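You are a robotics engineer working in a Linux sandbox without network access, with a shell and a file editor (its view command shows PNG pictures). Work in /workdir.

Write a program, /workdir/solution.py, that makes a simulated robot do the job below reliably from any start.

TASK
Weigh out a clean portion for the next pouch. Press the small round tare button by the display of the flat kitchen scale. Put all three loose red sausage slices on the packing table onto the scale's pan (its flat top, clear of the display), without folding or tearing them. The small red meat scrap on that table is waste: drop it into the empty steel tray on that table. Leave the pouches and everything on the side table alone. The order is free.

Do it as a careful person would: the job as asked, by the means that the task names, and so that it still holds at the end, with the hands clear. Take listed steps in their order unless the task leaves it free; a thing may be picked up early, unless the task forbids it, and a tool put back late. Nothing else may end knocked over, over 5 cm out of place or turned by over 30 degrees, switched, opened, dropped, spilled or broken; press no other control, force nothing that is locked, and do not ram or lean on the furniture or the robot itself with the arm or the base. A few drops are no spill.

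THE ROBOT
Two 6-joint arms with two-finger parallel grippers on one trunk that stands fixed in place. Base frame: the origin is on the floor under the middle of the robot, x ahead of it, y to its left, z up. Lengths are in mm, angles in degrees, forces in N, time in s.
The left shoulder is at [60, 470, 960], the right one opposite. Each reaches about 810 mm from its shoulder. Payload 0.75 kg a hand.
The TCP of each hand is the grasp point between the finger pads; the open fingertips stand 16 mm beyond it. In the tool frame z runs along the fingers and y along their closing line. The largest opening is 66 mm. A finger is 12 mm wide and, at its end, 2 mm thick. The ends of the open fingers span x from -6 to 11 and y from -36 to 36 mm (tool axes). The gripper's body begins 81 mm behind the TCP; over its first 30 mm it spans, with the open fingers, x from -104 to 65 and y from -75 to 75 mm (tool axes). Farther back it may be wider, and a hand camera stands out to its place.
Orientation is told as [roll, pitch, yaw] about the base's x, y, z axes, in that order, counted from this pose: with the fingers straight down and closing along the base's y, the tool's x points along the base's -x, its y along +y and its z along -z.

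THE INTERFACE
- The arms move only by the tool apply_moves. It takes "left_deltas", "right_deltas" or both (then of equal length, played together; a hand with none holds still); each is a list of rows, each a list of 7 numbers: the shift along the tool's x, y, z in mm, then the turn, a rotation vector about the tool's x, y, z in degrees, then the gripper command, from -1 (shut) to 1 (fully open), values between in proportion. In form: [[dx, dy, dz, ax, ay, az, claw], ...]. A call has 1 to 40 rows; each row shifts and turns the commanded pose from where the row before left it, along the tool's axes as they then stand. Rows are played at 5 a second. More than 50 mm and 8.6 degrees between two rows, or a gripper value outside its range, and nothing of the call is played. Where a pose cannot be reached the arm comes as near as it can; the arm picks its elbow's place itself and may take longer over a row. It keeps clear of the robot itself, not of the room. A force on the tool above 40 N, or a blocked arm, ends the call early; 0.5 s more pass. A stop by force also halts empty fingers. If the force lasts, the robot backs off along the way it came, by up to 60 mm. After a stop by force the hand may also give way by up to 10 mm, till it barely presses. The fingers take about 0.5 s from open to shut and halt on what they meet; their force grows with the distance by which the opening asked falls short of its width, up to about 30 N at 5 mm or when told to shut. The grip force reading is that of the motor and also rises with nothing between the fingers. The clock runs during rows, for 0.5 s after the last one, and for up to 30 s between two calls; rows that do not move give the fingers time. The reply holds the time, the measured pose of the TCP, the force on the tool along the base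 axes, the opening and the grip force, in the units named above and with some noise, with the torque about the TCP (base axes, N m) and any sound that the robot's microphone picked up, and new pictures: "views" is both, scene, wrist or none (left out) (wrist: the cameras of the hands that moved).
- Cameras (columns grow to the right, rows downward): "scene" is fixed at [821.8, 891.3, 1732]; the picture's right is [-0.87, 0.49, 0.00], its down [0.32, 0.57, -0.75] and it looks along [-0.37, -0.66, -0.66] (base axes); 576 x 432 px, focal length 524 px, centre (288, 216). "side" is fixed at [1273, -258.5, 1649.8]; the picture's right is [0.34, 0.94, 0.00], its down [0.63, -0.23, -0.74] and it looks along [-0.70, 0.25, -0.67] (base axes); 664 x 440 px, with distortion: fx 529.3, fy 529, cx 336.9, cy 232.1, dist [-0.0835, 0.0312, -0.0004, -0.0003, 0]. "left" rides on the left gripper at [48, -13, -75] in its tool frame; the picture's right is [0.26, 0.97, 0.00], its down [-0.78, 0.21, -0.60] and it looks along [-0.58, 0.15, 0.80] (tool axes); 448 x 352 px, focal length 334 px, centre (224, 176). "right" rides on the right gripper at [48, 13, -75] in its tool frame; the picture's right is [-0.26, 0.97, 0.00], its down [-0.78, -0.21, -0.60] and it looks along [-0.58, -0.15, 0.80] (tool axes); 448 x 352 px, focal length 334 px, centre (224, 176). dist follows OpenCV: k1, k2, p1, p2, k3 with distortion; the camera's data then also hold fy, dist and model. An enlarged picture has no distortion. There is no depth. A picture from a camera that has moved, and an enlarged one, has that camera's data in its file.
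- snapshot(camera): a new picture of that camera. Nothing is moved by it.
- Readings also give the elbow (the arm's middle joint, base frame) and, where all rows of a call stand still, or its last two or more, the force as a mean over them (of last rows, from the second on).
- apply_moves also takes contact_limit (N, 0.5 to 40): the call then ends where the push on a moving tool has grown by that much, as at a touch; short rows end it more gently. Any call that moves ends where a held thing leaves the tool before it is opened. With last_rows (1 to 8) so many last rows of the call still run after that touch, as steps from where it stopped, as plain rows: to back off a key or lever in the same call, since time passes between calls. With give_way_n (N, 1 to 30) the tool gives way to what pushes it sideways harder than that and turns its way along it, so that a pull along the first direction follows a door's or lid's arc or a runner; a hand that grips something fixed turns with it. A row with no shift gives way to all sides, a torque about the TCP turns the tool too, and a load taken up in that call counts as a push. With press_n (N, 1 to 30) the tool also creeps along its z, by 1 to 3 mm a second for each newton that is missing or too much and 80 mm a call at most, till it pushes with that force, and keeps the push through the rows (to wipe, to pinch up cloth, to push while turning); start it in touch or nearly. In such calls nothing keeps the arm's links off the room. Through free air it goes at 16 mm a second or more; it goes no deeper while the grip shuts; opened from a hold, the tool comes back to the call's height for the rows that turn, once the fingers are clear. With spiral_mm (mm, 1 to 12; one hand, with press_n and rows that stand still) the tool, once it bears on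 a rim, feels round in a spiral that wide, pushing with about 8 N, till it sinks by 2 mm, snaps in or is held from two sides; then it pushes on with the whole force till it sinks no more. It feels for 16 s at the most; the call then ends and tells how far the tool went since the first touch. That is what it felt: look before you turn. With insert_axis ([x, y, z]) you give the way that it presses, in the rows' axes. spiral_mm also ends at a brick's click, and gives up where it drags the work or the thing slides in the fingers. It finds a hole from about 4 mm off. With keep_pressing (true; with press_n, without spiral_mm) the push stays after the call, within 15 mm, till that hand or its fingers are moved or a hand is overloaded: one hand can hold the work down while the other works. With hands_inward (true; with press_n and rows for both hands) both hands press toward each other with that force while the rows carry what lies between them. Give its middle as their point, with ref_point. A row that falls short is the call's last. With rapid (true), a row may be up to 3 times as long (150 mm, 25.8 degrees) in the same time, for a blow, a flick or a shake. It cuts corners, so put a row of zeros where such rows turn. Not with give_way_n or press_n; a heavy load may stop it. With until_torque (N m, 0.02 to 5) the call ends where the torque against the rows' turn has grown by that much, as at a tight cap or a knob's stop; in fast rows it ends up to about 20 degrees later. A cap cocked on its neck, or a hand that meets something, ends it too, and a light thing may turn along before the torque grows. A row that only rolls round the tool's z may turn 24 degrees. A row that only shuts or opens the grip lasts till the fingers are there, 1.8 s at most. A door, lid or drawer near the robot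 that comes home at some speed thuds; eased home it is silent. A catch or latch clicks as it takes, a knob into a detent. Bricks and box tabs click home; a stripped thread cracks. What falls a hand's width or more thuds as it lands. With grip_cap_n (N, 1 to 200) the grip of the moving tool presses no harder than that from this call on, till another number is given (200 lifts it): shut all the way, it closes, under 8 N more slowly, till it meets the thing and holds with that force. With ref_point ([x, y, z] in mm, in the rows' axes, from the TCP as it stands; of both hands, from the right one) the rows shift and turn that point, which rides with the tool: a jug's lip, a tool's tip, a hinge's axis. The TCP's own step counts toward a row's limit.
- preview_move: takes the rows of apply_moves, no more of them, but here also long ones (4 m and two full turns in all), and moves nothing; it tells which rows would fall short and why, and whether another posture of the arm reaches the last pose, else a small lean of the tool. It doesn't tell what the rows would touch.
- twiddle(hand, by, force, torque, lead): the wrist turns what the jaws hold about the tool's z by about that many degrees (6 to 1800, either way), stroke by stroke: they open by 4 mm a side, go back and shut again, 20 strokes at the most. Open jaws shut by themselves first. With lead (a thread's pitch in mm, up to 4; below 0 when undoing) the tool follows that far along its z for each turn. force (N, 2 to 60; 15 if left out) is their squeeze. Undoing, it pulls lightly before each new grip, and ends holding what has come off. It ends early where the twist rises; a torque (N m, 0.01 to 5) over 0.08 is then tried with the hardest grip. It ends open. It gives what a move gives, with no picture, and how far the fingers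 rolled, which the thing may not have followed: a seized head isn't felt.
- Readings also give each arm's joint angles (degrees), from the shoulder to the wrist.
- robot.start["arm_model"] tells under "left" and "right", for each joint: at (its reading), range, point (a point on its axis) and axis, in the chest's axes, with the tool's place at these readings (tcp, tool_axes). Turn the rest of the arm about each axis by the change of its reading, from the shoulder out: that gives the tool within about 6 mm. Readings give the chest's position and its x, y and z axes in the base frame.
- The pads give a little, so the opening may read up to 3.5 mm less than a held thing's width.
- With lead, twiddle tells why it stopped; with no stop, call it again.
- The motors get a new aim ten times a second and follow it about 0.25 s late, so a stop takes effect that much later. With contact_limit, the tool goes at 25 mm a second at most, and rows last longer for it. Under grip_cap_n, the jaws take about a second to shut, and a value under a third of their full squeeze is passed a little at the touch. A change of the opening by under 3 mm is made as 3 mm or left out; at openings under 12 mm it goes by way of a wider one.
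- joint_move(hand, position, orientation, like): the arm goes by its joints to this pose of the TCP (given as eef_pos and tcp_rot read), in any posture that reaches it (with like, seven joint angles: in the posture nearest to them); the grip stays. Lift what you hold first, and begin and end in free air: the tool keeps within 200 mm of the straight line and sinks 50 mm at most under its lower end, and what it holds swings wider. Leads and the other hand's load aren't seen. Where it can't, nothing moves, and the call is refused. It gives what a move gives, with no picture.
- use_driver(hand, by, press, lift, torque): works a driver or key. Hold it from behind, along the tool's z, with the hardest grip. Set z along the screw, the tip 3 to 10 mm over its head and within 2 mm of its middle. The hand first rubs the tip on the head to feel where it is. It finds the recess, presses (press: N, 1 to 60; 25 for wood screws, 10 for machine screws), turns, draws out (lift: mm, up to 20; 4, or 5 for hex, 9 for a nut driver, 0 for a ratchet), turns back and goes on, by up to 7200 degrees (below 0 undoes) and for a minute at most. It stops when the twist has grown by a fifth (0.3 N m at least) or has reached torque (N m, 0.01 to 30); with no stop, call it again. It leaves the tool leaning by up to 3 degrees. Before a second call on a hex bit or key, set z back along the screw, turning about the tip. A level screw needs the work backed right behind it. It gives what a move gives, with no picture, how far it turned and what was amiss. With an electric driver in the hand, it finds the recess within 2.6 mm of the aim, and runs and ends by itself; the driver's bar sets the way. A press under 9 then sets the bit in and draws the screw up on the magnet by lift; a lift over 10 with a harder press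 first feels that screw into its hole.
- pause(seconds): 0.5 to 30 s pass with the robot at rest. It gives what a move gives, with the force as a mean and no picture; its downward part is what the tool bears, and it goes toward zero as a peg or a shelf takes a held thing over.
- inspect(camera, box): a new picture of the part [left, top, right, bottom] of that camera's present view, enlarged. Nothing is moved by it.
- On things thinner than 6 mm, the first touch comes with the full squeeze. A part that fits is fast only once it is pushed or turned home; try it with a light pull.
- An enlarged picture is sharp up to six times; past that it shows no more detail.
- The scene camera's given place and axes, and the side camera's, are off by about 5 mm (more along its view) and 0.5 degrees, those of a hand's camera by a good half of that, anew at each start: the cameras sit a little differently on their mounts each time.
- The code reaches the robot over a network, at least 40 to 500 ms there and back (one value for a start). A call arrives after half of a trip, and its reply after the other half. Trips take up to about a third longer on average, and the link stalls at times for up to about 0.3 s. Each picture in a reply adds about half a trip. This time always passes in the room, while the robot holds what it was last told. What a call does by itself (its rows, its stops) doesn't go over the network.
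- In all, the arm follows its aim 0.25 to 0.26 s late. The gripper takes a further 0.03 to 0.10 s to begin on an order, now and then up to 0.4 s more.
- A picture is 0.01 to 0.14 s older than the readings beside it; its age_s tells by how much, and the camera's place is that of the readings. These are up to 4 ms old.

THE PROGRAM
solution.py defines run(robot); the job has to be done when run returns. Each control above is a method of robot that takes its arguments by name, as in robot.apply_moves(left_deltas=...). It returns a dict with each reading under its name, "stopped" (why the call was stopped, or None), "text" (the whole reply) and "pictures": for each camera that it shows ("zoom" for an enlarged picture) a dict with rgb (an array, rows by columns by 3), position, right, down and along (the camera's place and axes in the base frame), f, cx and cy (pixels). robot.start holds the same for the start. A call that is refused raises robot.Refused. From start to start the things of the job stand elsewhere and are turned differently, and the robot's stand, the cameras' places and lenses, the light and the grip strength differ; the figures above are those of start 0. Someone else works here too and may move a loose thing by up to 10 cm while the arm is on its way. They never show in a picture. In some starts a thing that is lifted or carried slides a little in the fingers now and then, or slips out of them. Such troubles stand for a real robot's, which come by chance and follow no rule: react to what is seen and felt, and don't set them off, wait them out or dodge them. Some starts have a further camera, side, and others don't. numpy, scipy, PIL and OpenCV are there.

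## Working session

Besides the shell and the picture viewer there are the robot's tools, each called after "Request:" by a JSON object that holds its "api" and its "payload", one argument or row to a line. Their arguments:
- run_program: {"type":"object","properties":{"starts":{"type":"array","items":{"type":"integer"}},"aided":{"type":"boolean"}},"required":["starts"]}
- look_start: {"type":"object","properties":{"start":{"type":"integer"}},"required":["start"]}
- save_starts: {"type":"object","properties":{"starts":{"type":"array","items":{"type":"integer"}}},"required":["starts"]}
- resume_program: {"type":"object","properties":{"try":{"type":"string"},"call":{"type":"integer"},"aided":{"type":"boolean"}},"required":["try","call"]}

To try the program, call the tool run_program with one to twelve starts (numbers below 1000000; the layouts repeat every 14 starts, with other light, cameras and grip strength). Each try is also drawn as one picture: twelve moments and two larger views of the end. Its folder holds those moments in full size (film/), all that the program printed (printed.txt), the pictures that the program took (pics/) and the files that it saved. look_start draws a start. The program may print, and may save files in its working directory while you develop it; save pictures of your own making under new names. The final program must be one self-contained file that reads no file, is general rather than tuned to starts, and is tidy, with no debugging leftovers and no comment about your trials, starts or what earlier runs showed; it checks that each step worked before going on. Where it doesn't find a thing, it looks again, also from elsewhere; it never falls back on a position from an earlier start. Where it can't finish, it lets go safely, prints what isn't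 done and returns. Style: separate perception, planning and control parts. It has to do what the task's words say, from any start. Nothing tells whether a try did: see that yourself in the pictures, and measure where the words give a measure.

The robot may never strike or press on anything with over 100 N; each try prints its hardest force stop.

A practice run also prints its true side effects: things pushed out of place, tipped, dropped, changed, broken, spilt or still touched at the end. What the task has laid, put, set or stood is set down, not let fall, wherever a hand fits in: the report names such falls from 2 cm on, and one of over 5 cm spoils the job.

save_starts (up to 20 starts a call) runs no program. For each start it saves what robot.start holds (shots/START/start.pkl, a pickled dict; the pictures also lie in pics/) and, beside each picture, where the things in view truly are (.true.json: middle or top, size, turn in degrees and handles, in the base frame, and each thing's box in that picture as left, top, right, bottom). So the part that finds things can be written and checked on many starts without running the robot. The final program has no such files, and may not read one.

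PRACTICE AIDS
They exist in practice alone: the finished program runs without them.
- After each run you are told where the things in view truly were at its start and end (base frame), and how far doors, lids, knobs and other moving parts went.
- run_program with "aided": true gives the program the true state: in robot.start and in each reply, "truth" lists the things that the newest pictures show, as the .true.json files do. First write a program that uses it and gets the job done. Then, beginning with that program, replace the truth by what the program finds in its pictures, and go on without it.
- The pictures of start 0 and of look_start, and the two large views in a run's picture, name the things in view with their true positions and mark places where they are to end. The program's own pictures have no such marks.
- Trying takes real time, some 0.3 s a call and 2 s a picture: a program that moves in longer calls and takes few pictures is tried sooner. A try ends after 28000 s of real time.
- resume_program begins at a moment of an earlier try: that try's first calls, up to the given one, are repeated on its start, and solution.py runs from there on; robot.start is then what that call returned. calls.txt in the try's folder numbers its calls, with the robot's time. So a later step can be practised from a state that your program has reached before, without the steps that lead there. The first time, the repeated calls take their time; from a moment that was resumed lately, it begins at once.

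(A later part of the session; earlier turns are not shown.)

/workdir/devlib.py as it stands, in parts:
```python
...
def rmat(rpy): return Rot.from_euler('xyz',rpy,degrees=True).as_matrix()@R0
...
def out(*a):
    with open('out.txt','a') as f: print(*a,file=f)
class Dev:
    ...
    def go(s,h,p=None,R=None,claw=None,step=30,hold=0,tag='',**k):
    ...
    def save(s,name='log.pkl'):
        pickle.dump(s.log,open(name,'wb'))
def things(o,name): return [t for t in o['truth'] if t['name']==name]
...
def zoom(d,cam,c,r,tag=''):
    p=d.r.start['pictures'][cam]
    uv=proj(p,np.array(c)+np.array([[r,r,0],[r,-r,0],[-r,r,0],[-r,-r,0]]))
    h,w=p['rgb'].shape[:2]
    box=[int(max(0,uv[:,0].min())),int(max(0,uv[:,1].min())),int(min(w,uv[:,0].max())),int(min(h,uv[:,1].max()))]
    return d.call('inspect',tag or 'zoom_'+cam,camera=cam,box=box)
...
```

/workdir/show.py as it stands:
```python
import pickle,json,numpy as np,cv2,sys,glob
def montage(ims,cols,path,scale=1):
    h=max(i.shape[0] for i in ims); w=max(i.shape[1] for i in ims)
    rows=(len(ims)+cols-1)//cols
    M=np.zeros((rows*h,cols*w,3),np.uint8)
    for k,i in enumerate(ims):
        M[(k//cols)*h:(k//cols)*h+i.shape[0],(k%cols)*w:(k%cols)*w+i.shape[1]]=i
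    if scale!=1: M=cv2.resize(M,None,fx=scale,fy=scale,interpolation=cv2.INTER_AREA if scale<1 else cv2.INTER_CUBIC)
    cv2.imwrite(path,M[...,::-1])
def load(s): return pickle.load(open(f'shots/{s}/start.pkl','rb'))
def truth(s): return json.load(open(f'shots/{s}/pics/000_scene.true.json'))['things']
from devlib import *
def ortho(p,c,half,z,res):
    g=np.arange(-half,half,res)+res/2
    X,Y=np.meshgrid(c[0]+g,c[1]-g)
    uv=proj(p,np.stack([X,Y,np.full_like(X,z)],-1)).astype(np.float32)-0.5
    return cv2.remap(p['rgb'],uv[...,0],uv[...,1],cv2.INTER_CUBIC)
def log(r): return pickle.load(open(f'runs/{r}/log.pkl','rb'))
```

```bash
cd /workdir; cut -c1-330 runs/005_start3/out.txt | sed 's/stop=None//; s/\[{.name.: .kitchen scale tare button.,//' ; python3 -c "
from show import *
L=log('005_start3')
ims=[o['pictures']['zoom']['rgb'] for t,k,o in L if 'zoom' in o.get('pictures',{})]
montage(ims,3,'v/a.png',.8)
ims=[o['pictures']['left']['rgb'] for t,k,o in L[1:] if 'left' in o.get('pictures',{})]
montage(ims,5,'v/b.png',.8)
"
```

```text
over       t=3.6 cmd=[ 383.  273. 1000.] [  0.9   0.4 -56. ] pos=[380.4, 277.0, 998.3] rot=[1.4, 1.3, -55.6] F=[-9.9, 6.8, -3.2] T=[0.18, 0.39, -0.01] w=52.1 g=0.0  {}
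over       t=4.6 cmd=[383. 273. 940.] [  0.9   0.4 -56. ] pos=[384.3, 273.9, 942.5] rot=[1.8, 0.6, -55.7] F=[1.6, 0.3, 5.3] T=[0.15, 0.32, 0.04] w=52.1 g=0.1  {}
over       t=5.6 cmd=[383. 273. 900.] [  0.9   0.4 -56. ] pos=[384.0, 273.8, 902.5] rot=[1.8, 0.6, -55.9] F=[1.1, -1.1, 5.9] T=[0.11, 0.33, 0.03] w=52.1 g=0.0  {}
down       t=6.6 cmd=[383. 273. 884.] [  0.9   0.4 -56. ] pos=[384.2, 273.9, 886.7] rot=[1.8, 0.6, -55.8] F=[1.3, -1.7, 6.1] T=[0.12, 0.34, 0.0] w=52.1 g=0.0  {}
down       t=7.3 cmd=[383. 273. 881.] [  0.9   0.4 -56. ] pos=[384.6, 273.7, 883.0] rot=[1.8, 0.6, -55.9] F=[0.7, -1.2, 6.0] T=[0.15, 0.35, 0.04] w=52.1 g=0.0  {}
down       t=8.1 cmd=[383. 273. 878.] [  0.9   0.4 -56. ] pos=[383.8, 274.1, 879.8] rot=[1.8, 0.6, -55.9] F=[0.3, -1.6, 6.0] T=[0.17, 0.38, 0.05] w=52.1 g=0.1  {}
down       t=8.9 cmd=[383. 273. 875.] [  0.9   0.4 -56. ] pos=[384.3, 273.9, 877.1] rot=[1.8, 0.6, -55.9] F=[0.8, -1.2, 5.2] T=[0.13, 0.4, 0.05] w=52.1 g=0.0  {}
down       t=9.7 cmd=[383. 273. 872.] [  0.9   0.4 -56. ] pos=[384.3, 274.5, 873.7] rot=[1.8, 0.6, -55.8] F=[1.3, -1.4, 6.8] T=[0.11, 0.36, 0.05] w=52.1 g=0.1  {}
down       t=10.5 cmd=[383. 273. 869.] [  0.9   0.4 -56. ] pos=[385.0, 274.4, 870.7] rot=[1.8, 0.6, -55.8] F=[1.0, -1.0, 6.6] T=[0.15, 0.34, 0.06] w=52.1 g=0.0  {}
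down       t=11.3 cmd=[383. 273. 866.] [  0.9   0.4 -56. ] pos=[385.2, 274.2, 868.3] rot=[1.8, 0.5, -55.8] F=[0.1, -2.1, 5.7] T=[0.18, 0.37, 0.04] w=52.1 g=0.1  {}
down       t=12.2 cmd=[383. 273. 863.] [  0.9   0.4 -56. ] pos=[384.5, 274.6, 866.2] rot=[1.8, 0.5, -55.8] F=[-1.0, 0.5, 10.4] T=[-0.03, 0.33, 0.01] w=52.1 g=0.1  {}
down       t=13.0 cmd=[383. 273. 860.] [  0.9   0.4 -56. ] pos=[384.7, 274.7, 866.1] rot=[1.8, 0.5, -55.9] F=[-2.7, 2.4, 15.6] T=[0.1, 0.69, -0.07] w=52.1 g=0.3  {}
down       t=13.8 cmd=[383. 273. 857.] [  0.9   0.4 -56. ] pos=[384.9, 274.7, 866.1] rot=[1.8, 0.4, -56.1] F=[-3.1, 1.7, 21.5] T=[0.07, 0.88, -0.08] w=52.3 g=0.9  {}
down       t=14.6 cmd=[383. 273. 854.] [  0.9   0.4 -56. ] pos=[385.5, 274.5, 865.9] rot=[1.9, 0.4, -56.3] F=[-3.1, 2.0, 27.7] T=[-0.02, 1.14, -0.14] w=52.6 g=0.9  {}
ease       t=15.7 cmd=[383. 273. 862.] [  0.9   0.4 -56. ] pos=[385.2, 274.4, 866.0] rot=[1.8, 0.4, -56.3] F=[-1.4, -0.1, 10.5] T=[-0.39, 0.03, -0.15] w=52.3 g=0.2  {}
shut       t=22.5 cmd=[383. 273. 862.] [  0.9   0.4 -56. ] pos=[382.1, 272.1, 865.8] rot=[1.3, 0.4, -56.3] F=[-2.2, -3.1, 13.4] T=[0.01, 0.58, -0.1] w=42.0 g=3.2  {}
[{'name': 'loose sausage slice', 'centre': [388.0, 190.0, 855.0], 'corners': [[419.0, 165.0, 856.0], [374.0, 227.0, 852.0], [359.0, 222.0, 851.0], [409.0, 153.0, 858.0]], 'top_z': 859.0}, {'name': 'loose sausage slice', 'centre': [389.0, 270.0, 854.0], 'corners': [[415.0, 247.0, 855.0], [377.0, 303.0, 852.0], [360.0, 291.0, 851.
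lift       t=24.9 cmd=[383. 273. 925.] [  0.9   0.4 -56. ] pos=[381.0, 277.1, 911.0] rot=[0.9, 2.6, -56.1] F=[-0.9, 0.1, -7.3] T=[-0.15, -0.31, -0.01] w=18.7 g=0.1  {}
[{'name': 'loose sausage slice', 'centre': [388.0, 190.0, 855.0], 'corners': [[419.0, 165.0, 856.0], [374.0, 227.0, 852.0], [359.0, 222.0, 851.0], [409.0, 153.0, 858.0]], 'top_z': 859.0}, {'name': 'loose sausage slice', 'centre': [387.0, 269.0, 854.0], 'corners': [[415.0, 249.0, 855.0], [371.0, 301.0, 852.0], [356.0, 287.0, 851.
carry      t=27.8 cmd=[520. 230. 925.] [0. 0. 0.] pos=[518.0, 231.9, 921.3] rot=[0.9, 0.0, -0.3] F=[-18.8, 9.3, -3.5] T=[-0.1, -0.37, -0.04] w=0.0 g=20.9  {}
[{'name': 'loose sausage slice', 'centre': [388.0, 190.0, 855.0], 'corners': [[419.0, 165.0, 856.0], [374.0, 227.0, 852.0], [359.0, 222.0, 851.0], [409.0, 153.0, 858.0]], 'top_z': 859.0}, {'name': 'loose sausage slice', 'centre': [387.0, 269.0, 854.0], 'corners': [[415.0, 249.0, 855.0], [371.0, 301.0, 852.0], [356.0, 287.0, 851.
down       t=28.6 cmd=[520. 230. 900.] [0. 0. 0.] pos=[520.7, 231.1, 901.7] rot=[0.8, -0.2, -0.1] F=[3.5, -1.6, 5.9] T=[0.27, 0.24, -0.01] w=0.0 g=21.2  {}
down       t=29.4 cmd=[520. 230. 897.] [0. 0. 0.] pos=[520.9, 230.9, 898.1] rot=[0.8, -0.2, -0.1] F=[2.3, -1.6, 5.3] T=[0.25, 0.34, -0.04] w=0.0 g=21.3  {}
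down       t=30.2 cmd=[520. 230. 894.] [0. 0. 0.] pos=[521.0, 231.7, 895.1] rot=[0.7, -0.3, 0.0] F=[1.4, -3.4, 5.6] T=[0.25, 0.35, -0.01] w=0.0 g=21.3  {}
down       t=31.0 cmd=[520. 230. 891.] [0. 0. 0.] pos=[521.4, 231.8, 892.5] rot=[0.8, -0.2, 0.0] F=[2.7, -2.8, 5.6] T=[0.25, 0.3, -0.03] w=0.0 g=21.1  {}
down       t=31.8 cmd=[520. 230. 888.] [0. 0. 0.] pos=[520.9, 232.1, 889.4] rot=[0.7, -0.2, 0.0] F=[3.1, -1.2, 6.2] T=[0.22, 0.34, -0.03] w=0.0 g=21.4  {}
down       t=32.5 cmd=[520. 230. 885.] [0. 0. 0.] pos=[521.2, 232.0, 886.4] rot=[0.7, -0.2, 0.0] F=[3.7, -1.9, 5.7] T=[0.25, 0.31, -0.02] w=0.0 g=21.0  {}
down       t=33.3 cmd=[520. 230. 882.] [0. 0. 0.] pos=[521.3, 232.1, 883.7] rot=[0.7, -0.3, 0.0] F=[4.2, -2.1, 9.5] T=[0.19, 0.37, -0.01] w=0.0 g=21.2  {}
down       t=34.1 cmd=[520. 230. 879.] [0. 0. 0.] pos=[521.4, 232.1, 883.5] rot=[0.7, -0.4, 0.0] F=[9.8, -5.5, 16.0] T=[0.25, 0.45, -0.04] w=0.0 g=21.3  {}
down       t=34.9 cmd=[520. 230. 876.] [0. 0. 0.] pos=[521.6, 232.1, 883.5] rot=[0.6, -0.5, 0.0] F=[8.7, -4.9, 17.0] T=[0.3, 0.45, 0.0] w=0.0 g=21.2  {}
open       t=36.5 cmd=[520. 230. 876.] [0. 0. 0.] pos=[520.5, 224.9, 884.1] rot=[0.0, -1.2, -0.4] F=[-4.8, -0.3, 8.9] T=[-0.14, -0.18, 0.07] w=47.5 g=0.1  {}
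up         t=38.5 cmd=[520. 230. 980.] [0. 0. 0.] pos=[519.7, 231.7, 955.3] rot=[2.1, 2.0, 0.2] F=[1.0, -1.0, -7.4] T=[-0.22, -0.28, 0.03] w=48.0 g=0.0  {}
[{'name': 'loose sausage slice', 'centre': [388.0, 190.0, 855.0], 'corners': [[419.0, 165.0, 856.0], [374.0, 227.0, 852.0], [359.0, 222.0, 851.0], [409.0, 153.0, 858.0]], 'top_z': 859.0}, {'name': 'loose sausage slice', 'centre': [387.0, 269.0, 854.0], 'corners': [[415.0, 249.0, 855.0], [371.0, 301.0, 852.0], [356.0, 287.0, 851.
btn        t=40.5 cmd=[619.9 287.3 969.1] [  0. -28. -18.] pos=[618.8, 288.3, 946.1] rot=[1.4, -25.2, -18.6] F=[23.1, -8.0, 0.2] T=[0.18, 0.29, 0.0] w=27.6 g=0.1  {}
btn        t=41.6 cmd=[619.9 287.3 919.1] [  0. -28. -18.] pos=[619.2, 289.2, 920.2] rot=[1.2, -27.8, -18.6] F=[2.2, -1.7, 5.3] T=[0.19, 0.33, 0.01] w=9.1 g=0.1  {}
press      t=42.4 cmd=[619.9 287.3 901.1] [  0. -28. -18.] pos=[619.1, 289.4, 904.1] rot=[0.9, -27.7, -18.6] F=[2.1, -1.7, 5.9] T=[0.19, 0.36, 0.03] w=0.0 g=21.1  {}
 'centre': [631.0, 288.0, 869.0], 'handles': [[631.0, 288.0, 871.0]], 'moves': 'slides', 'axis': [0.0, 0.0, -1.0], 'now': -0.0, 'shut_open': [0.0, 2.0]}]
press      t=43.2 cmd=[619.9 287.3 898.1] [  0. -28. -18.] pos=[619.6, 289.6, 900.3] rot=[0.9, -27.7, -18.6] F=[2.2, -1.0, 6.0] T=[0.18, 0.37, 0.01] w=0.0 g=21.3  {}
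 'centre': [631.0, 288.0, 869.0], 'handles': [[631.0, 288.0, 871.0]], 'moves': 'slides', 'axis': [0.0, 0.0, -1.0], 'now': -0.0, 'shut_open': [0.0, 2.0]}]
press      t=44.0 cmd=[619.9 287.3 895.1] [  0. -28. -18.] pos=[620.1, 289.5, 897.7] rot=[0.9, -27.7, -18.6] F=[1.8, -1.6, 5.4] T=[0.21, 0.34, 0.03] w=0.0 g=21.1  {}
 'centre': [631.0, 288.0, 869.0], 'handles': [[631.0, 288.0, 871.0]], 'moves': 'slides', 'axis': [0.0, 0.0, -1.0], 'now': -0.0, 'shut_open': [0.0, 2.0]}]
press      t=44.8 cmd=[619.9 287.3 892.1] [  0. -28. -18.] pos=[619.8, 289.6, 895.3] rot=[0.9, -27.7, -18.6] F=[4.2, -1.3, 5.8] T=[0.15, 0.41, -0.01] w=0.0 g=21.0  {}
 'centre': [631.0, 288.0, 869.0], 'handles': [[631.0, 288.0, 871.0]], 'moves': 'slides', 'axis': [0.0, 0.0, -1.0], 'now': -0.0, 'shut_open': [0.0, 2.0]}]
press      t=45.6 cmd=[619.9 287.3 889.1] [  0. -28. -18.] pos=[620.2, 289.5, 891.7] rot=[0.9, -27.8, -18.6] F=[2.4, -1.9, 5.5] T=[0.15, 0.41, -0.02] w=0.0 g=21.6  {}
 'centre': [631.0, 288.0, 869.0], 'handles': [[631.0, 288.0, 871.0]], 'moves': 'slides', 'axis': [0.0, 0.0, -1.0], 'now': -0.0, 'shut_open': [0.0, 2.0]}]
press      t=46.4 cmd=[619.9 287.3 886.1] [  0. -28. -18.] pos=[620.6, 289.3, 888.2] rot=[0.9, -27.8, -18.6] F=[2.8, -0.5, 5.9] T=[0.16, 0.39, 0.02] w=0.0 g=20.9  {}
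 'centre': [631.0, 288.0, 869.0], 'handles': [[631.0, 288.0, 871.0]], 'moves': 'slides', 'axis': [0.0, 0.0, -1.0], 'now': -0.0, 'shut_open': [0.0, 2.0]}]
press      t=47.1 cmd=[619.9 287.3 883.1] [  0. -28. -18.] pos=[620.9, 289.6, 887.4] rot=[0.9, -27.8, -18.6] F=[0.4, -1.4, 7.9] T=[0.18, 0.43, -0.01] w=0.0 g=21.3  {}
 'centre': [631.0, 288.0, 869.0], 'handles': [[631.0, 288.0, 870.0]], 'moves': 'slides', 'axis': [0.0, 0.0, -1.0], 'now': 0.5, 'shut_open': [0.0, 2.0]}]
press      t=47.9 cmd=[619.9 287.3 880.1] [  0. -28. -18.] pos=[621.0, 289.2, 886.6] rot=[0.9, -28.0, -18.6] F=[1.0, -0.9, 8.7] T=[0.19, 0.46, 0.01] w=0.0 g=21.6  {'heard': 'click'}
 'centre': [631.0, 288.0, 868.0], 'handles': [[631.0, 288.0, 869.0]], 'moves': 'slides', 'axis': [0.0, 0.0, -1.0], 'now': 1.2, 'shut_open': [0.0, 2.0]}]
press      t=48.8 cmd=[619.9 287.3 877.1] [  0. -28. -18.] pos=[622.1, 288.9, 886.7] rot=[0.9, -28.4, -18.6] F=[2.1, -0.7, 12.4] T=[0.2, 0.49, 0.01] w=0.0 g=21.0  {}
 'centre': [631.0, 288.0, 867.0], 'handles': [[631.0, 288.0, 869.0]], 'moves': 'slides', 'axis': [0.0, 0.0, -1.0], 'now': 1.7, 'shut_open': [0.0, 2.0]}]
press      t=49.6 cmd=[619.9 287.3 874.1] [  0. -28. -18.] pos=[622.8, 288.8, 886.7] rot=[0.9, -28.8, -18.6] F=[3.5, -1.8, 16.0] T=[0.21, 0.56, 0.02] w=0.0 g=21.3  {}
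 'centre': [631.0, 288.0, 867.0], 'handles': [[631.0, 288.0, 869.0]], 'moves': 'slides', 'axis': [0.0, 0.0, -1.0], 'now': 2.0, 'shut_open': [0.0, 2.0]}]
press      t=50.3 cmd=[619.9 287.3 871.1] [  0. -28. -18.] pos=[623.2, 288.7, 886.6] rot=[0.9, -29.0, -18.6] F=[1.7, -1.3, 18.2] T=[0.16, 0.62, 0.01] w=0.0 g=21.7  {}
 'centre': [631.0, 288.0, 867.0], 'handles': [[631.0, 288.0, 868.0]], 'moves': 'slides', 'axis': [0.0, 0.0, -1.0], 'now': 2.0, 'shut_open': [0.0, 2.0]}]
off        t=52.0 cmd=[619.9 287.3 969.1] [  0. -28. -18.] pos=[618.5, 290.5, 941.9] rot=[0.9, -25.1, -18.4] F=[1.6, 0.4, -7.7] T=[-0.04, -0.32, 0.04] w=0.0 g=21.0  {}
```

View /workdir/v/a.png

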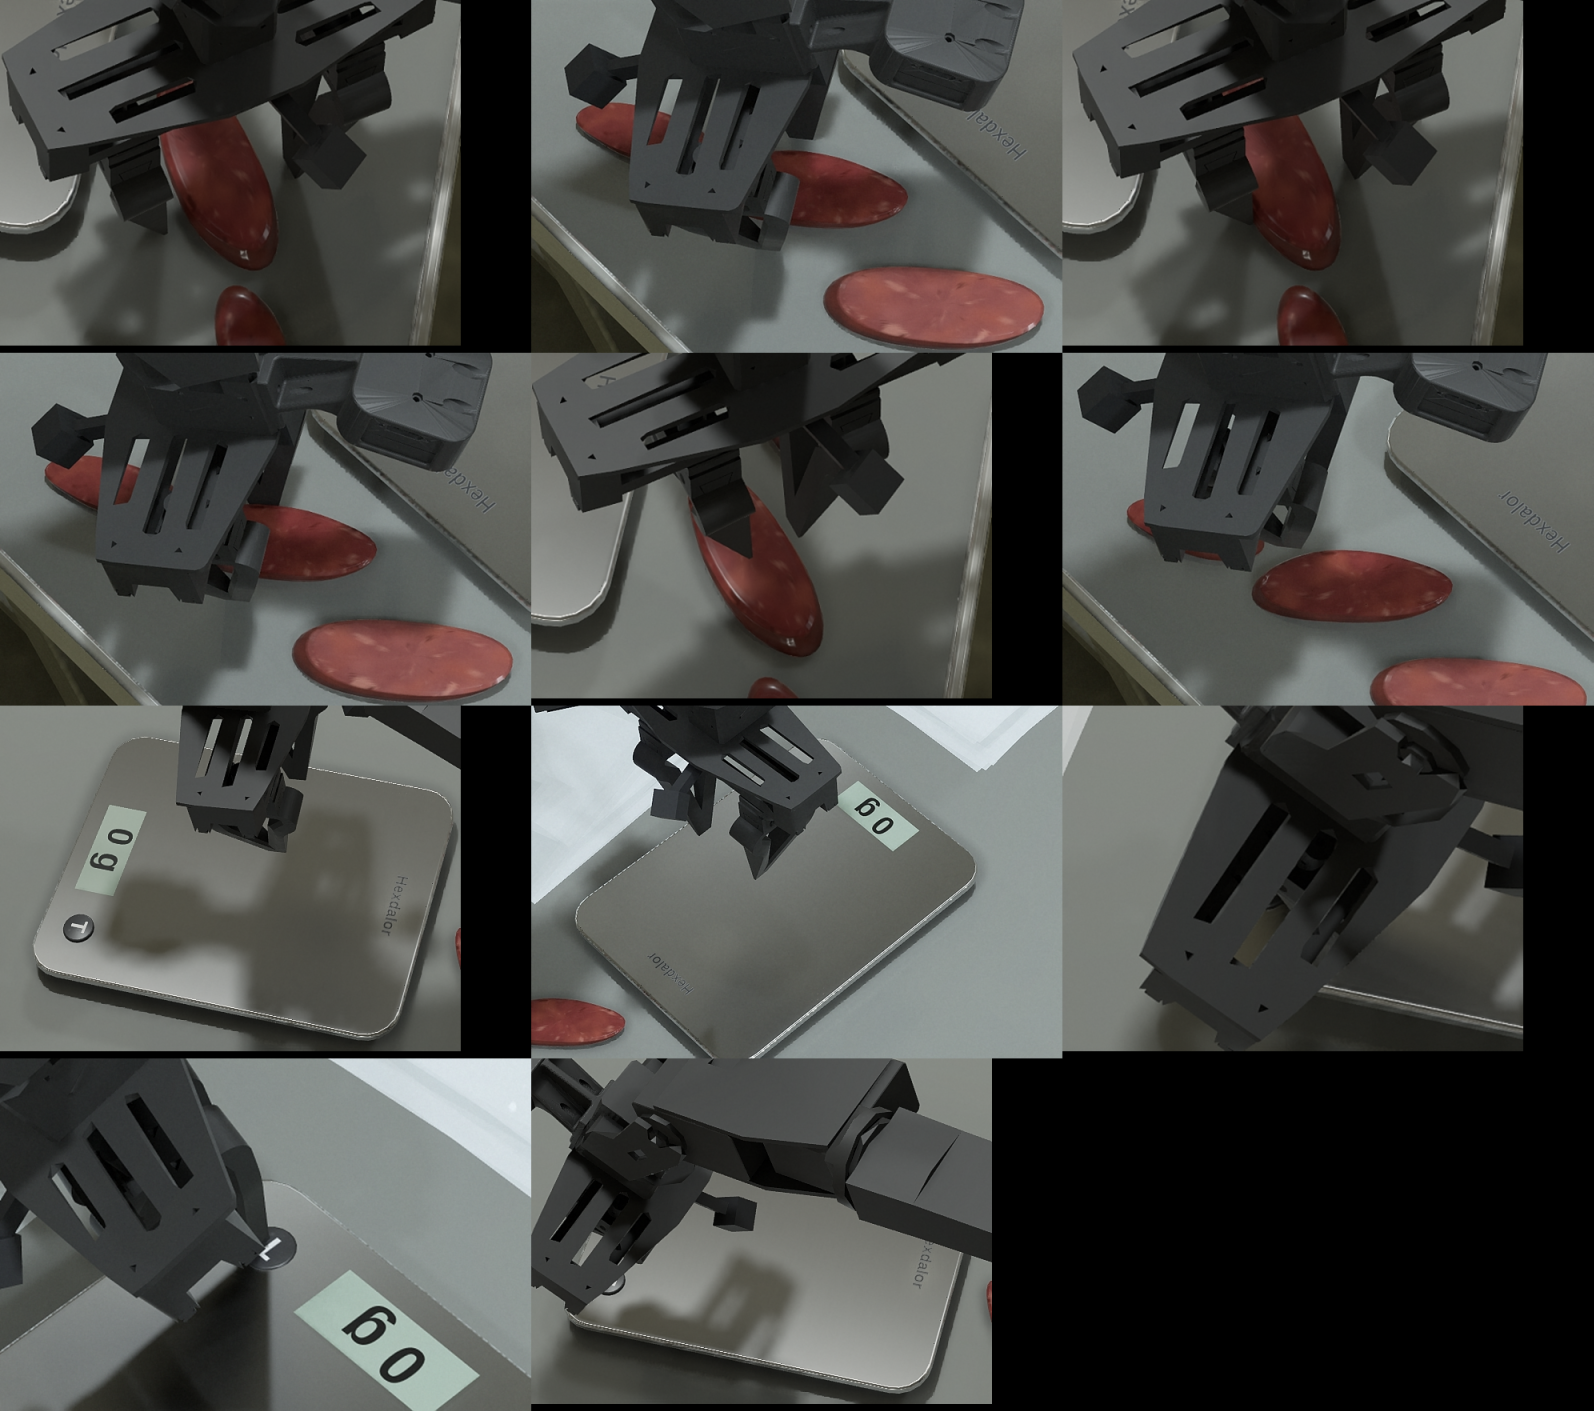

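View /workdir/v/b.png

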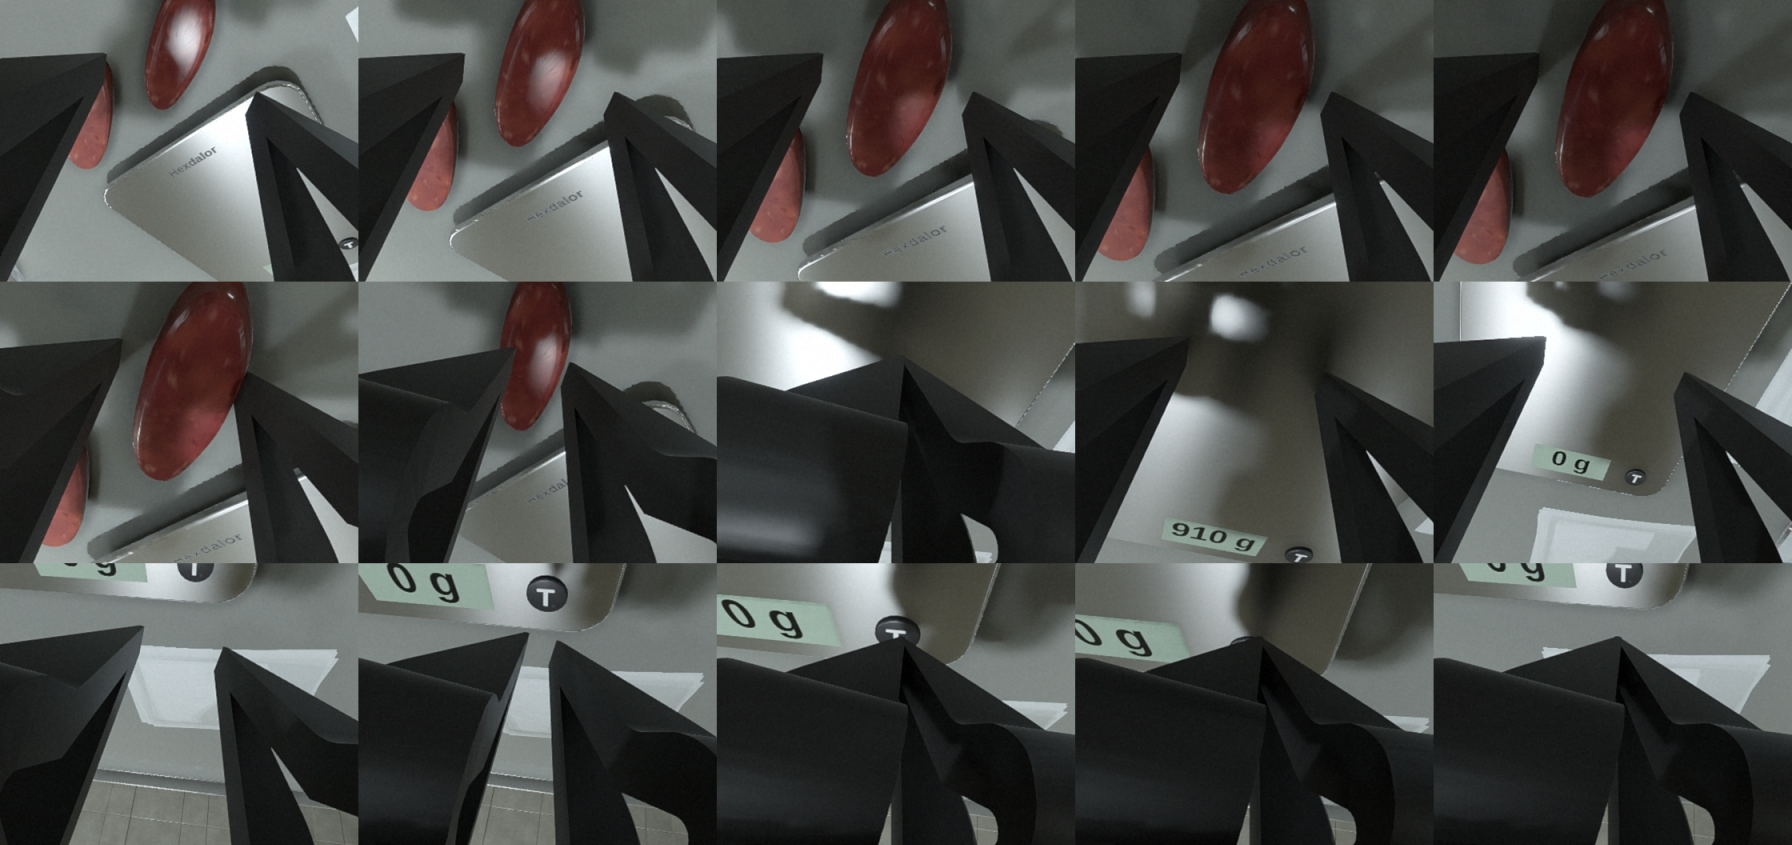

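```bash
cd /workdir; cat > kin.py <<'E'
from show import *
from scipy.optimize import least_squares
class K:
    def __init__(s,start,h):
        m=start['arm_model'][h]; s.m=m; s.c=np.array(start['chest position']); s.J=[0,1,3,4,5,6]
    def fk(s,q):
        m=s.m; p=np.array(m['tcp'],float); R=np.array(m['tool_axes']).T
        for j in s.J[::-1]:
            a=np.array(m['axis'][j]); Q=Rot.from_rotvec(a/np.linalg.norm(a)*np.radians(q[j]-m['at'][j])).as_matrix(); o=np.array(m['point'][j])
            p=o+Q@(p-o); R=Q@R
        return p+s.c,R
    def ik(s,p,R,q0):
        def f(x):
            q=np.zeros(7); q[s.J]=x; a,B=s.fk(q); return np.r_[a-p,200*Rot.from_matrix(B@R.T).as_rotvec()]
        q=np.zeros(7); q[s.J]=least_squares(f,np.array(q0)[s.J]).x; return q
if __name__=='__main__':
    np.set_printoptions(suppress=True,precision=2,linewidth=200)
    for r in ('004_start1','005_start3'):
        L=log(r); k=K(L[0][2],'left'); p=np.array(L[0][2]['left_eef_pos']); R=rmat(L[0][2]['left_tcp_rot']); qp=np.array(L[0][2]['left_joint angles'])
        for t,a,o in L[1:20]:
            if 'left_deltas' not in a: continue
            for row in a['left_deltas']: p=p+R@row[:3]; R=R@Rot.from_rotvec(np.radians(row[3:6])).as_matrix()
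            q=k.ik(np.array(o['left_eef_pos']),rmat(o['left_tcp_rot']),o['left_joint angles']); qc=k.ik(p,R,q)
            print(t,'dq',(q-qp)[k.J].round(1),'lag(meas-cmd)',(q-qc)[k.J],'fkerr',abs(k.fk(o['left_joint angles'])[0]-o['left_eef_pos']).max().round(1)); qp=q
E
python3 kin.py
```

```text
look dq [70.7 -4.1  7.1 -1.  -4.8 70.5] lag(meas-cmd) [ 0.8  -0.4   1.07 -1.03 -0.28  0.72] fkerr 0.3
look dq [-0.2  9.6 -0.6 -0.1 -8.7 -0. ] lag(meas-cmd) [ 0.44 -0.26  0.91 -1.1   0.1   0.52] fkerr 0.2
look dq [ 6.3  4.8 -6.3 -0.1  1.2  6.3] lag(meas-cmd) [ 0.56 -0.    0.9  -1.22 -0.38  0.63] fkerr 0.4
look dq [ 2.8 -4.2  7.2 -0.  -1.6  2.8] lag(meas-cmd) [ 0.28  2.16 -0.56 -1.23  0.33  0.39] fkerr 0.5
look dq [ 0.  -0.2  4.2 -0.  -5.2  0.1] lag(meas-cmd) [ 0.31  0.78 -0.64 -1.25  0.58  0.54] fkerr 0.1
look dq [ 0.1 -0.4 -4.5  0.   6.4 -0.1] lag(meas-cmd) [ 0.39  1.95  0.69 -1.22 -0.34  0.47] fkerr 0.5
look dq [-21.7  -4.8   3.5   0.    0.6 -71.7] lag(meas-cmd) [ 0.71  1.07  1.16 -1.13 -0.57  0.68] fkerr 0.4
look dq [-0.1  0.1  4.8 -0.  -6.9 -0. ] lag(meas-cmd) [ 0.58 -0.23 -0.03 -1.16 -0.08  0.66] fkerr 0.2
look dq [ -7.    9.  -15.2   0.    6.6 -36.9] lag(meas-cmd) [ 0.63 -0.37  1.   -1.12 -0.51  0.89] fkerr 0.6
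look dq [ 31.2   6.  -11.9  -0.1   6.6 145.9] lag(meas-cmd) [ 0.44  0.23  0.73 -1.29 -0.22  0.39] fkerr 0.2
look dq [-0.1  0.8  5.4  0.  -6.6  0.1] lag(meas-cmd) [ 0.37  0.27 -0.46 -1.27  0.52  0.46] fkerr 0.0
look dq [-16.8   3.4  -4.9   0.1   1.6 -61.5] lag(meas-cmd) [ 0.44 -0.09  0.43 -1.15  0.09  0.87] fkerr 0.4
look dq [-0.   0.9  3.6 -0.1 -4.9  0. ] lag(meas-cmd) [ 0.42 -0.19 -0.18 -1.24  0.39  0.87] fkerr 0.2
look dq [ -4.7  -1.6   0.4  -0.2 -21.  -14.9] lag(meas-cmd) [ 0.61  2.12  0.2  -1.46  0.49  0.87] fkerr 0.5
look dq [-0.8  3.6  0.1  0.3 -6.5 -0.7] lag(meas-cmd) [ 0.35 -0.07 -0.24 -1.2   0.4   0.66] fkerr 0.8
look dq [ 0.1 -0.1 -4.2 -0.1  6.  -0.2] lag(meas-cmd) [ 0.41  1.39  0.88 -1.3  -0.39  0.5 ] fkerr 0.6
look dq [12.2 -9.1 -0.   0.1 48.7 31.9] lag(meas-cmd) [ 0.54  1.85  0.1  -1.16 -0.47  0.4 ] fkerr 0.5
over dq [ 72.6   1.4  15.9  -1.7 -18.8  17.3] lag(meas-cmd) [ 0.13 -0.31  0.75 -0.84  0.23  0.68] fkerr 0.6
over dq [  0.1   3.3   6.8  -0.2 -10.9   0.4] lag(meas-cmd) [ 0.26 -0.14 -0.3  -0.97  0.31  0.9 ] fkerr 0.4
over dq [ 0.   3.1  4.1 -0.1 -7.2  0.1] lag(meas-cmd) [ 0.3  -0.23 -0.19 -1.03  0.29  0.88] fkerr 0.3
down dq [-0.   1.5  1.3 -0.1 -2.8  0.2] lag(meas-cmd) [ 0.27 -0.25 -0.21 -1.06  0.34  1.01] fkerr 0.2
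down dq [-0.   0.4  0.2 -0.  -0.6 -0.1] lag(meas-cmd) [ 0.26 -0.12 -0.26 -1.07  0.24  0.91] fkerr 0.6
down dq [ 0.   0.2  0.5 -0.  -0.6  0. ] lag(meas-cmd) [ 0.27 -0.24 -0.02 -1.08  0.14  0.94] fkerr 0.2
down dq [-0.   0.4  0.1 -0.  -0.4  0. ] lag(meas-cmd) [ 0.26 -0.19 -0.17 -1.08  0.23  0.94] fkerr 0.5
down dq [-0.1  0.3  0.3 -0.  -0.6  0.1] lag(meas-cmd) [ 0.18 -0.2  -0.06 -1.09  0.14  0.98] fkerr 0.5
down dq [-0.   0.4  0.1 -0.  -0.5 -0. ] lag(meas-cmd) [ 0.14 -0.1  -0.22 -1.09  0.19  0.94] fkerr 0.5
down dq [-0.   0.2  0.2  0.  -0.5 -0. ] lag(meas-cmd) [ 0.13 -0.18 -0.24 -1.05  0.2   0.92] fkerr 0.4
down dq [ 0.   0.1  0.3 -0.  -0.4  0. ] lag(meas-cmd) [ 0.13 -0.4  -0.11 -1.06  0.29  0.93] fkerr 0.5
down dq [-0.   0.  -0.   0.  -0.  -0.1] lag(meas-cmd) [ 0.1  -0.71 -0.32 -1.05  0.8   0.78] fkerr 0.3
down dq [-0.  -0.   0.   0.  -0.1 -0.3] lag(meas-cmd) [ 0.07 -1.07 -0.46 -0.99  1.2   0.51] fkerr 0.3
down dq [ 0.   0.1 -0.1 -0.1 -0.  -0.1] lag(meas-cmd) [ 0.09 -1.31 -0.74 -1.09  1.68  0.38] fkerr 0.3
ease dq [-0.  -0.   0.   0.1  0.1 -0.1] lag(meas-cmd) [ 0.08 -0.44 -0.24 -1.    0.34  0.34] fkerr 0.4
shut dq [ 0.3 -0.1  0.2  0.6  0.1 -0. ] lag(meas-cmd) [ 0.38 -0.53 -0.06 -0.45  0.46  0.33] fkerr 0.3
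```

```bash
cd /workdir; cat >> devlib.py <<'E'
def meas(d,h): return np.array(d.last[h+'_eef_pos']),rmat(d.last[h+'_tcp_rot'])
def sync(d,h): d.cmd[h]=list(meas(d,h))
def touch(d,h,step=2.,n=25):
    f0=d.last[h+'_contact_force'][2]; z0=meas(d,h)[0][2]; c0=d.cmd[h][0][2]
    for i in range(n):
        d.go(h,d.cmd[h][0]-[0,0,step],tag='touch')
        lag=(c0-d.cmd[h][0][2])-(z0-meas(d,h)[0][2])
        if lag>2.0 and d.last[h+'_contact_force'][2]-f0>2.5: return meas(d,h)[0][2]
def lower(d,h,p,R,zs,**k):
    for z in zs:
        d.go(h,[p[0],p[1],z],R,tag='lower',**(k if z==zs[-1] else {})); sync(d,h)
def sl(d): out('   ',[(t['centre'],t['top_z'],[c[2] for c in t['corners']]) for t in things(d.last,'loose sausage slice')])
E
cat > exp4.py <<'E'
def run(robot):
    d=Dev(robot); h='left'
    cl=lambda w:w/33-1
    E=Rot.from_rotvec(np.radians([-1.8,.7,2])).as_matrix()
    for c,yaw,w,cap,dst in(([389,270],-52,52,4,[520,230]),([388,190],-52,52,6,[520,180]),([360,340],-58,42,3,[520,280])):
        R=E.T@rmat([0,0,yaw]); p=np.array(c)-[2,-1]
        d.go(h,[*p,980],R,claw=cl(w),grip_cap_n=200,tag='over')
        lower(d,h,p,R,[930,905,885,876],views='wrist')
        z=touch(d,h); out('touch',z)
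        d.go(h,[*p,z+28],tag='raise'); 
        d.go(h,[*p,z+8],tag='re'); sync(d,h); lower(d,h,p,R,[z+3.5,z+1])
        d.go(h,claw=-1,grip_cap_n=cap,views='wrist',tag='shut'); sl(d)
        d.go(h,hold=3,tag='wait'); sl(d)
        zoom(d,'scene',[*c,860],50)
        d.go(h,[*p,z+50],step=8,views='wrist',tag='lift'); sl(d)
        zoom(d,'scene',[*c,885],50); zoom(d,'side',[*c,885],50)
        R=E.T@rmat([0,0,-10])
        d.go(h,[*dst,z+46],R,step=15,views='wrist',tag='carry'); sl(d)
        lower(d,h,dst,R,[z+30,z+24,z+19.5],views='wrist'); sl(d)
        d.go(h,claw=cl(w-5),hold=2,views='wrist',tag='open'); sl(d)
        d.go(h,[*dst,1000],step=15,views='wrist',tag='up'); sl(d)
    d.go(h,[350,450,1100],tag='away')
    zoom(d,'scene',[540,230,868],100)
    d.save()
E
cat devlib.py exp4.py > solution.py
```

```text
(no output)
```

Request:
{"api": "run_program", "payload": {
  "starts": [3],
  "aided": true
}}

```text
start 3: the program ran to its end; ended at 96 s after 84 calls; force stops 0; side effects: none; picture: runs/006_start3/film.png
truly, at the start (base frame, mm): kitchen scale tare button middle [631.0, 285.0, 869.0], slid to -0.0 (shut 0.0, open 2.0); loose sausage slice middle [388.0, 190.0, 855.0]; kitchen scale pan top [527.0, 230.0, 868.0], turned 90.0 degrees; loose sausage slice middle [389.0, 270.0, 854.0]; loose sausage slice middle [360.0, 340.0, 853.0]; sausage scrap middle [468.0, -301.0, 852.0], turned -178.0 degrees; steel tray middle [628.0, -223.0, 870.0], turned 94.0 degrees; slice of the part-filled pouch middle [400.0, -111.0, 861.0]; slice of the part-filled pouch middle [407.0, -104.0, 854.0]; slice of the part-filled pouch middle [426.0, -96.0, 862.0]; part-filled pouch middle [418.0, -68.0, 861.0]; slice of the part-filled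 pouch middle [428.0, -78.0, 854.0]; slice of the part-filled pouch middle [445.0, -75.0, 862.0]; slice of the part-filled pouch middle [451.0, -54.0, 854.0]; slice of the part-filled pouch middle [462.0, -51.0, 861.0]; sealed sausage pack middle [595.0, 795.0, 894.0], turned 4.0 degrees
truly, at the end (base frame, mm): kitchen scale tare button middle [631.0, 285.0, 869.0], slid to -0.0 (shut 0.0, open 2.0); loose sausage slice middle [524.0, 181.0, 873.0]; kitchen scale pan top [527.0, 230.0, 868.0], turned 90.0 degrees; loose sausage slice middle [525.0, 229.0, 872.0]; loose sausage slice middle [524.0, 275.0, 871.0]; sausage scrap middle [468.0, -301.0, 852.0], turned -178.0 degrees; steel tray middle [628.0, -223.0, 870.0], turned 94.0 degrees; slice of the part-filled pouch middle [400.0, -111.0, 861.0]; slice of the part-filled pouch middle [407.0, -104.0, 854.0]; slice of the part-filled pouch middle [426.0, -96.0, 862.0]; part-filled pouch middle [418.0, -68.0, 861.0]; slice of the part-filled pouch middle [428.0, -78.0, 854.0]; slice of the part-filled pouch middle [445.0, -75.0, 862.0]; top pouch of the fan middle [494.0, 452.0, 852.0]; slice of the part-filled pouch middle [451.0, -54.0, 854.0]; slice of the part-filled pouch middle [462.0, -51.0, 861.0]
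truly, parts that move: kitchen scale tare button slides from 0 (shut) to 2 (open) mm: -0 at the start, -0 to -0 on the way, -0 at the end
```

```bash
cd /workdir; cut -c1-250 runs/006_start3/out.txt | sed 's/stop=None//; s/T=\[[^]]*\]//; s/\.0\b//g' | head -48; grep -E "^(shut|lift|carry)" runs/006_start3/out.txt | sed 's/.*w=/w=/'; tail -1 runs/006_start3/out.txt | cut -c1-100; python3 -c "
from show import *
L=log('006_start3')
ims=[o['pictures']['zoom']['rgb'] for t,k,o in L if 'zoom' in o.get('pictures',{})]
montage(ims,4,'v/a.png',.65)
ims=[o['pictures']['left']['rgb'] for t,k,o in L[1:] if 'left' in o.get('pictures',{})]
montage(ims,7,'v/b.png',.6)
"
```

```text
over       t=3.8 cmd=[387. 271. 980.] [  1.6   1.  -54. ] pos=[384.4, 275.5, 978.3] rot=[2.3, 2.3, -53.8] F=[-10, 6.9, -2.5]  w=52.1 g=0  {}
lower      t=4.8 cmd=[387. 271. 930.] [  1.6   1.  -54. ] pos=[388.5, 272.7, 932.5] rot=[2.6, 1.6, -53.9] F=[1.6, 0, 5.4]  w=52.1 g=0.1  {}
lower      t=5.5 cmd=[387. 271. 905.] [  1.6   1.  -54. ] pos=[386.8, 269.8, 904.9] rot=[1.6, 1.1, -54] F=[0, -1.6, 6.3]  w=52.1 g=0  {}
lower      t=6.5 cmd=[387. 271. 885.] [  1.6   1.  -54. ] pos=[386.5, 270.3, 885.2] rot=[1.6, 0.7, -54] F=[2.1, -1.7, 5.6]  w=52.1 g=0.2  {}
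lower      t=7.3 cmd=[387. 271. 876.] [  1.6   1.  -54. ] pos=[387.4, 271.3, 875.8] rot=[1.5, 0.9, -54] F=[1.3, -1.1, 6]  w=52.1 g=0  {}
touch      t=8.1 cmd=[387.4 271.3 873.8] [  1.5   0.9 -54. ] pos=[387.9, 271.3, 872.8] rot=[1.5, 0.9, -54] F=[1.3, -1, 6.2]  w=52.1 g=0.1  {}
touch      t=8.9 cmd=[387.4 271.3 871.8] [  1.5   0.9 -54. ] pos=[387.9, 271.3, 870.9] rot=[1.5, 0.9, -54] F=[2.4, -1.8, 6.5]  w=52.1 g=0  {}
touch      t=9.7 cmd=[387.4 271.3 869.8] [  1.5   0.9 -54. ] pos=[387.4, 271.6, 869.3] rot=[1.5, 0.9, -54] F=[1.4, -1.7, 6.1]  w=52.1 g=0.1  {}
touch      t=10.5 cmd=[387.4 271.3 867.8] [  1.5   0.9 -54. ] pos=[387.3, 271.4, 867.4] rot=[1.5, 0.9, -54] F=[1.8, -0.9, 6]  w=52.1 g=0  {}
touch      t=11.2 cmd=[387.4 271.3 865.8] [  1.5   0.9 -54. ] pos=[387.3, 271.7, 865.9] rot=[1.5, 0.9, -54] F=[2.4, -1.2, 10.2]  w=51.8 g=0  {}
touch      t=12 cmd=[387.4 271.3 863.8] [  1.5   0.9 -54. ] pos=[387.4, 271.7, 865.8] rot=[1.5, 0.9, -54.1] F=[3, -1.2, 16]  w=52.1 g=0.2  {}
touch      t=12.8 cmd=[387.4 271.3 861.8] [  1.5   0.9 -54. ] pos=[387.6, 271.7, 865.8] rot=[1.5, 0.8, -54.2] F=[2.8, -2.9, 20.6]  w=52.3 g=0.8  {}
touch 865.8
raise      t=13.8 cmd=[387.  271.  893.8] [  1.5   0.9 -54. ] pos=[382.2, 275.3, 876.3] rot=[0.7, 3, -53.9] F=[0.5, -0.3, -9.3]  w=52.1 g=0  {}
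re         t=14.6 cmd=[387.  271.  873.8] [  1.5   0.9 -54. ] pos=[387.4, 271.7, 873.8] rot=[1.4, 1, -54] F=[2.5, -0.2, 5.9]  w=52.1 g=0.1  {}
lower      t=15.4 cmd=[387.  271.  869.3] [  1.6   1.  -54. ] pos=[387, 272.1, 868.8] rot=[1.7, 1, -53.9] F=[2, -0.8, 5.4]  w=52.1 g=0.1  {}
lower      t=16.1 cmd=[387.  271.  866.8] [  1.6   1.  -54. ] pos=[387.2, 271.4, 866.9] rot=[1.7, 1, -53.9] F=[1.8, -0.6, 6.2]  w=52.1 g=0.2  {}
shut       t=18.7 cmd=[387.2 271.4 866.9] [  1.7   1.  -53.9] pos=[383.5, 268, 866] rot=[1.3, 1.2, -54.3] F=[-7.1, 1.5, 5.8]  w=26.9 g=2.3  {}
    [([388, 190, 855], 859, [856, 852, 851, 858]), ([386, 266, 854], 858, [855, 852, 851, 855]), ([360, 340, 853], 856, [852, 855, 855, 851])]
wait       t=20.7 cmd=[387.2 271.4 866.9] [  1.7   1.  -53.9] pos=[383.2, 267.6, 866] rot=[1.4, 1.3, -54.4] F=[0.7, -3.4, 11.5]  w=23.5 g=3  {}
    [([388, 190, 855], 859, [856, 852, 851, 858]), ([385, 265, 854], 859, [855, 851, 851, 854]), ([360, 340, 853], 856, [852, 855, 855, 851])]
lift       t=22.8 cmd=[387.  271.  915.8] [  1.7   1.  -53.9] pos=[382.6, 272.2, 899] rot=[0.9, 3.2, -54.2] F=[0.7, -0.3, -9.2]  w=9.4 g=3.5  {}
    [([388, 190, 855], 859, [856, 852, 851, 858]), ([384, 269, 885], 897, [875, 884, 882, 877]), ([360, 340, 853], 856, [852, 855, 855, 851])]
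carry      t=25.7 cmd=[520.  230.  911.8] [  1.9  -0.3 -12. ] pos=[515.9, 229.5, 906.7] rot=[2.2, 0.3, -12.7] F=[-17.1, 9.9, -2]  w=9.4 g=3.3  {}
    [([388, 190, 855], 859, [856, 852, 851, 858]), ([520, 229, 892], 905, [880, 889, 891, 884]), ([360, 340, 853], 856, [852, 855, 855, 851])]
lower      t=26.6 cmd=[520.  230.  895.8] [  1.9  -0.3 -12. ] pos=[518.7, 228.7, 895.3] rot=[2.1, 0, -12.6] F=[2.2, -1.6, 6.2]  w=9.4 g=2.7  {}
lower      t=27.4 cmd=[520.  230.  889.8] [  1.9  -0.3 -12. ] pos=[519.2, 228.9, 888.9] rot=[2.1, -0.5, -11.8] F=[2.5, -2, 6]  w=9.4 g=2.7  {}
lower      t=28.2 cmd=[520.  230.  885.3] [  1.9  -0.3 -12. ] pos=[520.1, 230.6, 884.8] rot=[1.9, -0.1, -11.8] F=[-6.9, 2.7, 2.8]  w=9.4 g=2.9  {}
    [([388, 190, 855], 859, [856, 852, 851, 858]), ([525, 230, 873], 882, [872, 872, 869, 873]), ([360, 340, 853], 856, [852, 855, 855, 851])]
open       t=29.6 cmd=[520.1 230.6 884.8] [  1.9  -0.1 -11.8] pos=[520.4, 230.7, 884.4] rot=[1.8, -0.2, -11.8] F=[1.6, -1.9, 5.1]  w=47.3 g=0  {}
    [([388, 190, 855], 859, [856, 852, 851, 858]), ([525, 230, 872], 878, [872, 869, 869, 873]), ([360, 340, 853], 856, [852, 855, 855, 851])]
up         t=31.9 cmd=[ 520.  230. 1000.] [  1.9  -0.1 -11.8] pos=[520, 230.9, 975.5] rot=[2.5, 2.1, -11.7] F=[-0.1, 0.2, -7.8]  w=47.3 g=0.1  {}
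    [([388, 190, 855], 859, [856, 852, 851, 858]), ([525, 230, 872], 878, [873, 869, 869, 873]), ([360, 340, 853], 856, [852, 855, 855, 851])]
over       t=33.7 cmd=[386. 191. 980.] [  1.6   1.  -54. ] pos=[388.5, 193, 965] rot=[1.3, 2.6, -53.3] F=[13.4, -11.2, 2.5]  w=52.3 g=0  {}
lower      t=34.7 cmd=[386. 191. 930.] [  1.6   1.  -54. ] pos=[387.5, 192.5, 932] rot=[1.7, 0.6, -53.9] F=[1.1, -0.8, 5.3]  w=52.3 g=0.1  {}
lower      t=35.5 cmd=[386. 191. 905.] [  1.6   1.  -54. ] pos=[386.8, 191.7, 905.7] rot=[1.6, 0.9, -53.8] F=[2.5, -0.5, 5.5]  w=52.3 g=0  {}
lower      t=36.2 cmd=[386. 191. 885.] [  1.6   1.  -54. ] pos=[385.7, 191.2, 884.8] rot=[1.9, 1.1, -54.2] F=[3.5, -1, 5.8]  w=52.3 g=0.1  {}
lower      t=37 cmd=[386. 191. 876.] [  1.6   1.  -54. ] pos=[385.7, 190, 875.2] rot=[1.7, 1, -54.2] F=[1.4, -1.4, 5.4]  w=52.3 g=0  {}
touch      t=37.9 cmd=[385.7 190.  873.2] [  1.7   1.  -54.2] pos=[385.5, 190.3, 872.8] rot=[1.6, 1, -54.2] F=[1.9, -2, 5.8]  w=52.3 g=0  {}
touch      t=38.6 cmd=[385.7 190.  871.2] [  1.7   1.  -54.2] pos=[385.1, 190.3, 870.9] rot=[1.6, 1, -54.2] F=[2.6, -1.9, 6.1]  w=52.3 g=0  {}
touch      t=39.6 cmd=[385.7 190.  869.2] [  1.7   1.  -54.2] pos=[385.4, 190.3, 867.7] rot=[1.6, 1.1, -54.2] F=[1.6, -1.2, 5.7]  w=52.3 g=0.1  {}
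touch      t=40.4 cmd=[385.7 190.  867.2] [  1.7   1.  -54.2] pos=[385.3, 190.4, 866.5] rot=[1.6, 1.1, -54.2] F=[0.3, 0.1, 5.1]  w=52.3 g=0.1  {}
touch      t=41.2 cmd=[385.7 190.  865.2] [  1.7   1.  -54.2] pos=[385.4, 190.3, 866.1] rot=[1.6, 1, -54.3] F=[4, -2.3, 12.2]  w=52.3 g=0  {}
touch      t=42 cmd=[385.7 190.  863.2] [  1.7   1.  -54.2] pos=[385.5, 190.3, 866] rot=[1.6, 0.9, -54.4] F=[3.5, -3.1, 16.3]  w=52.3 g=0  {}
touch 866
raise      t=42.9 cmd=[386. 191. 894.] [  1.7   1.  -54.2] pos=[381.3, 193.9, 873.1] rot=[1.1, 3.2, -54.3] F=[0, -1.1, -8.3]  w=52.3 g=0  {}
re         t=43.7 cmd=[386. 191. 874.] [  1.7   1.  -54.2] pos=[384, 191.4, 869.7] rot=[1.5, 1.5, -54.3] F=[3.7, -4.5, 2.9]  w=52.3 g=0  {}
lower      t=44.5 cmd=[386.  191.  869.5] [  1.6   1.  -54. ] pos=[385.6, 191.3, 869.3] rot=[1.7, 1.2, -53.9] F=[-1.2, 1.4, 3.9]  w=52.3 g=0.1  {}
w=26.9 g=2.3 stop=None {}
w=9.4 g=3.5 stop=None {}
w=9.4 g=3.3 stop=None {}
w=12.2 g=4.2 stop=None {}
w=9.6 g=4.2 stop=None {}
w=9.6 g=4.3 stop=None {}
w=21.6 g=2.1 stop=None {}
w=2.6 g=4.9 stop=None {}
w=0.0 g=27.2 stop=None {}
away       t=95.3 cmd=[ 350.  450. 1100.] [  1.9  -0.4 -11.8] pos=[352.9, 448.1, 1092.4] rot=[1.7, 0
```

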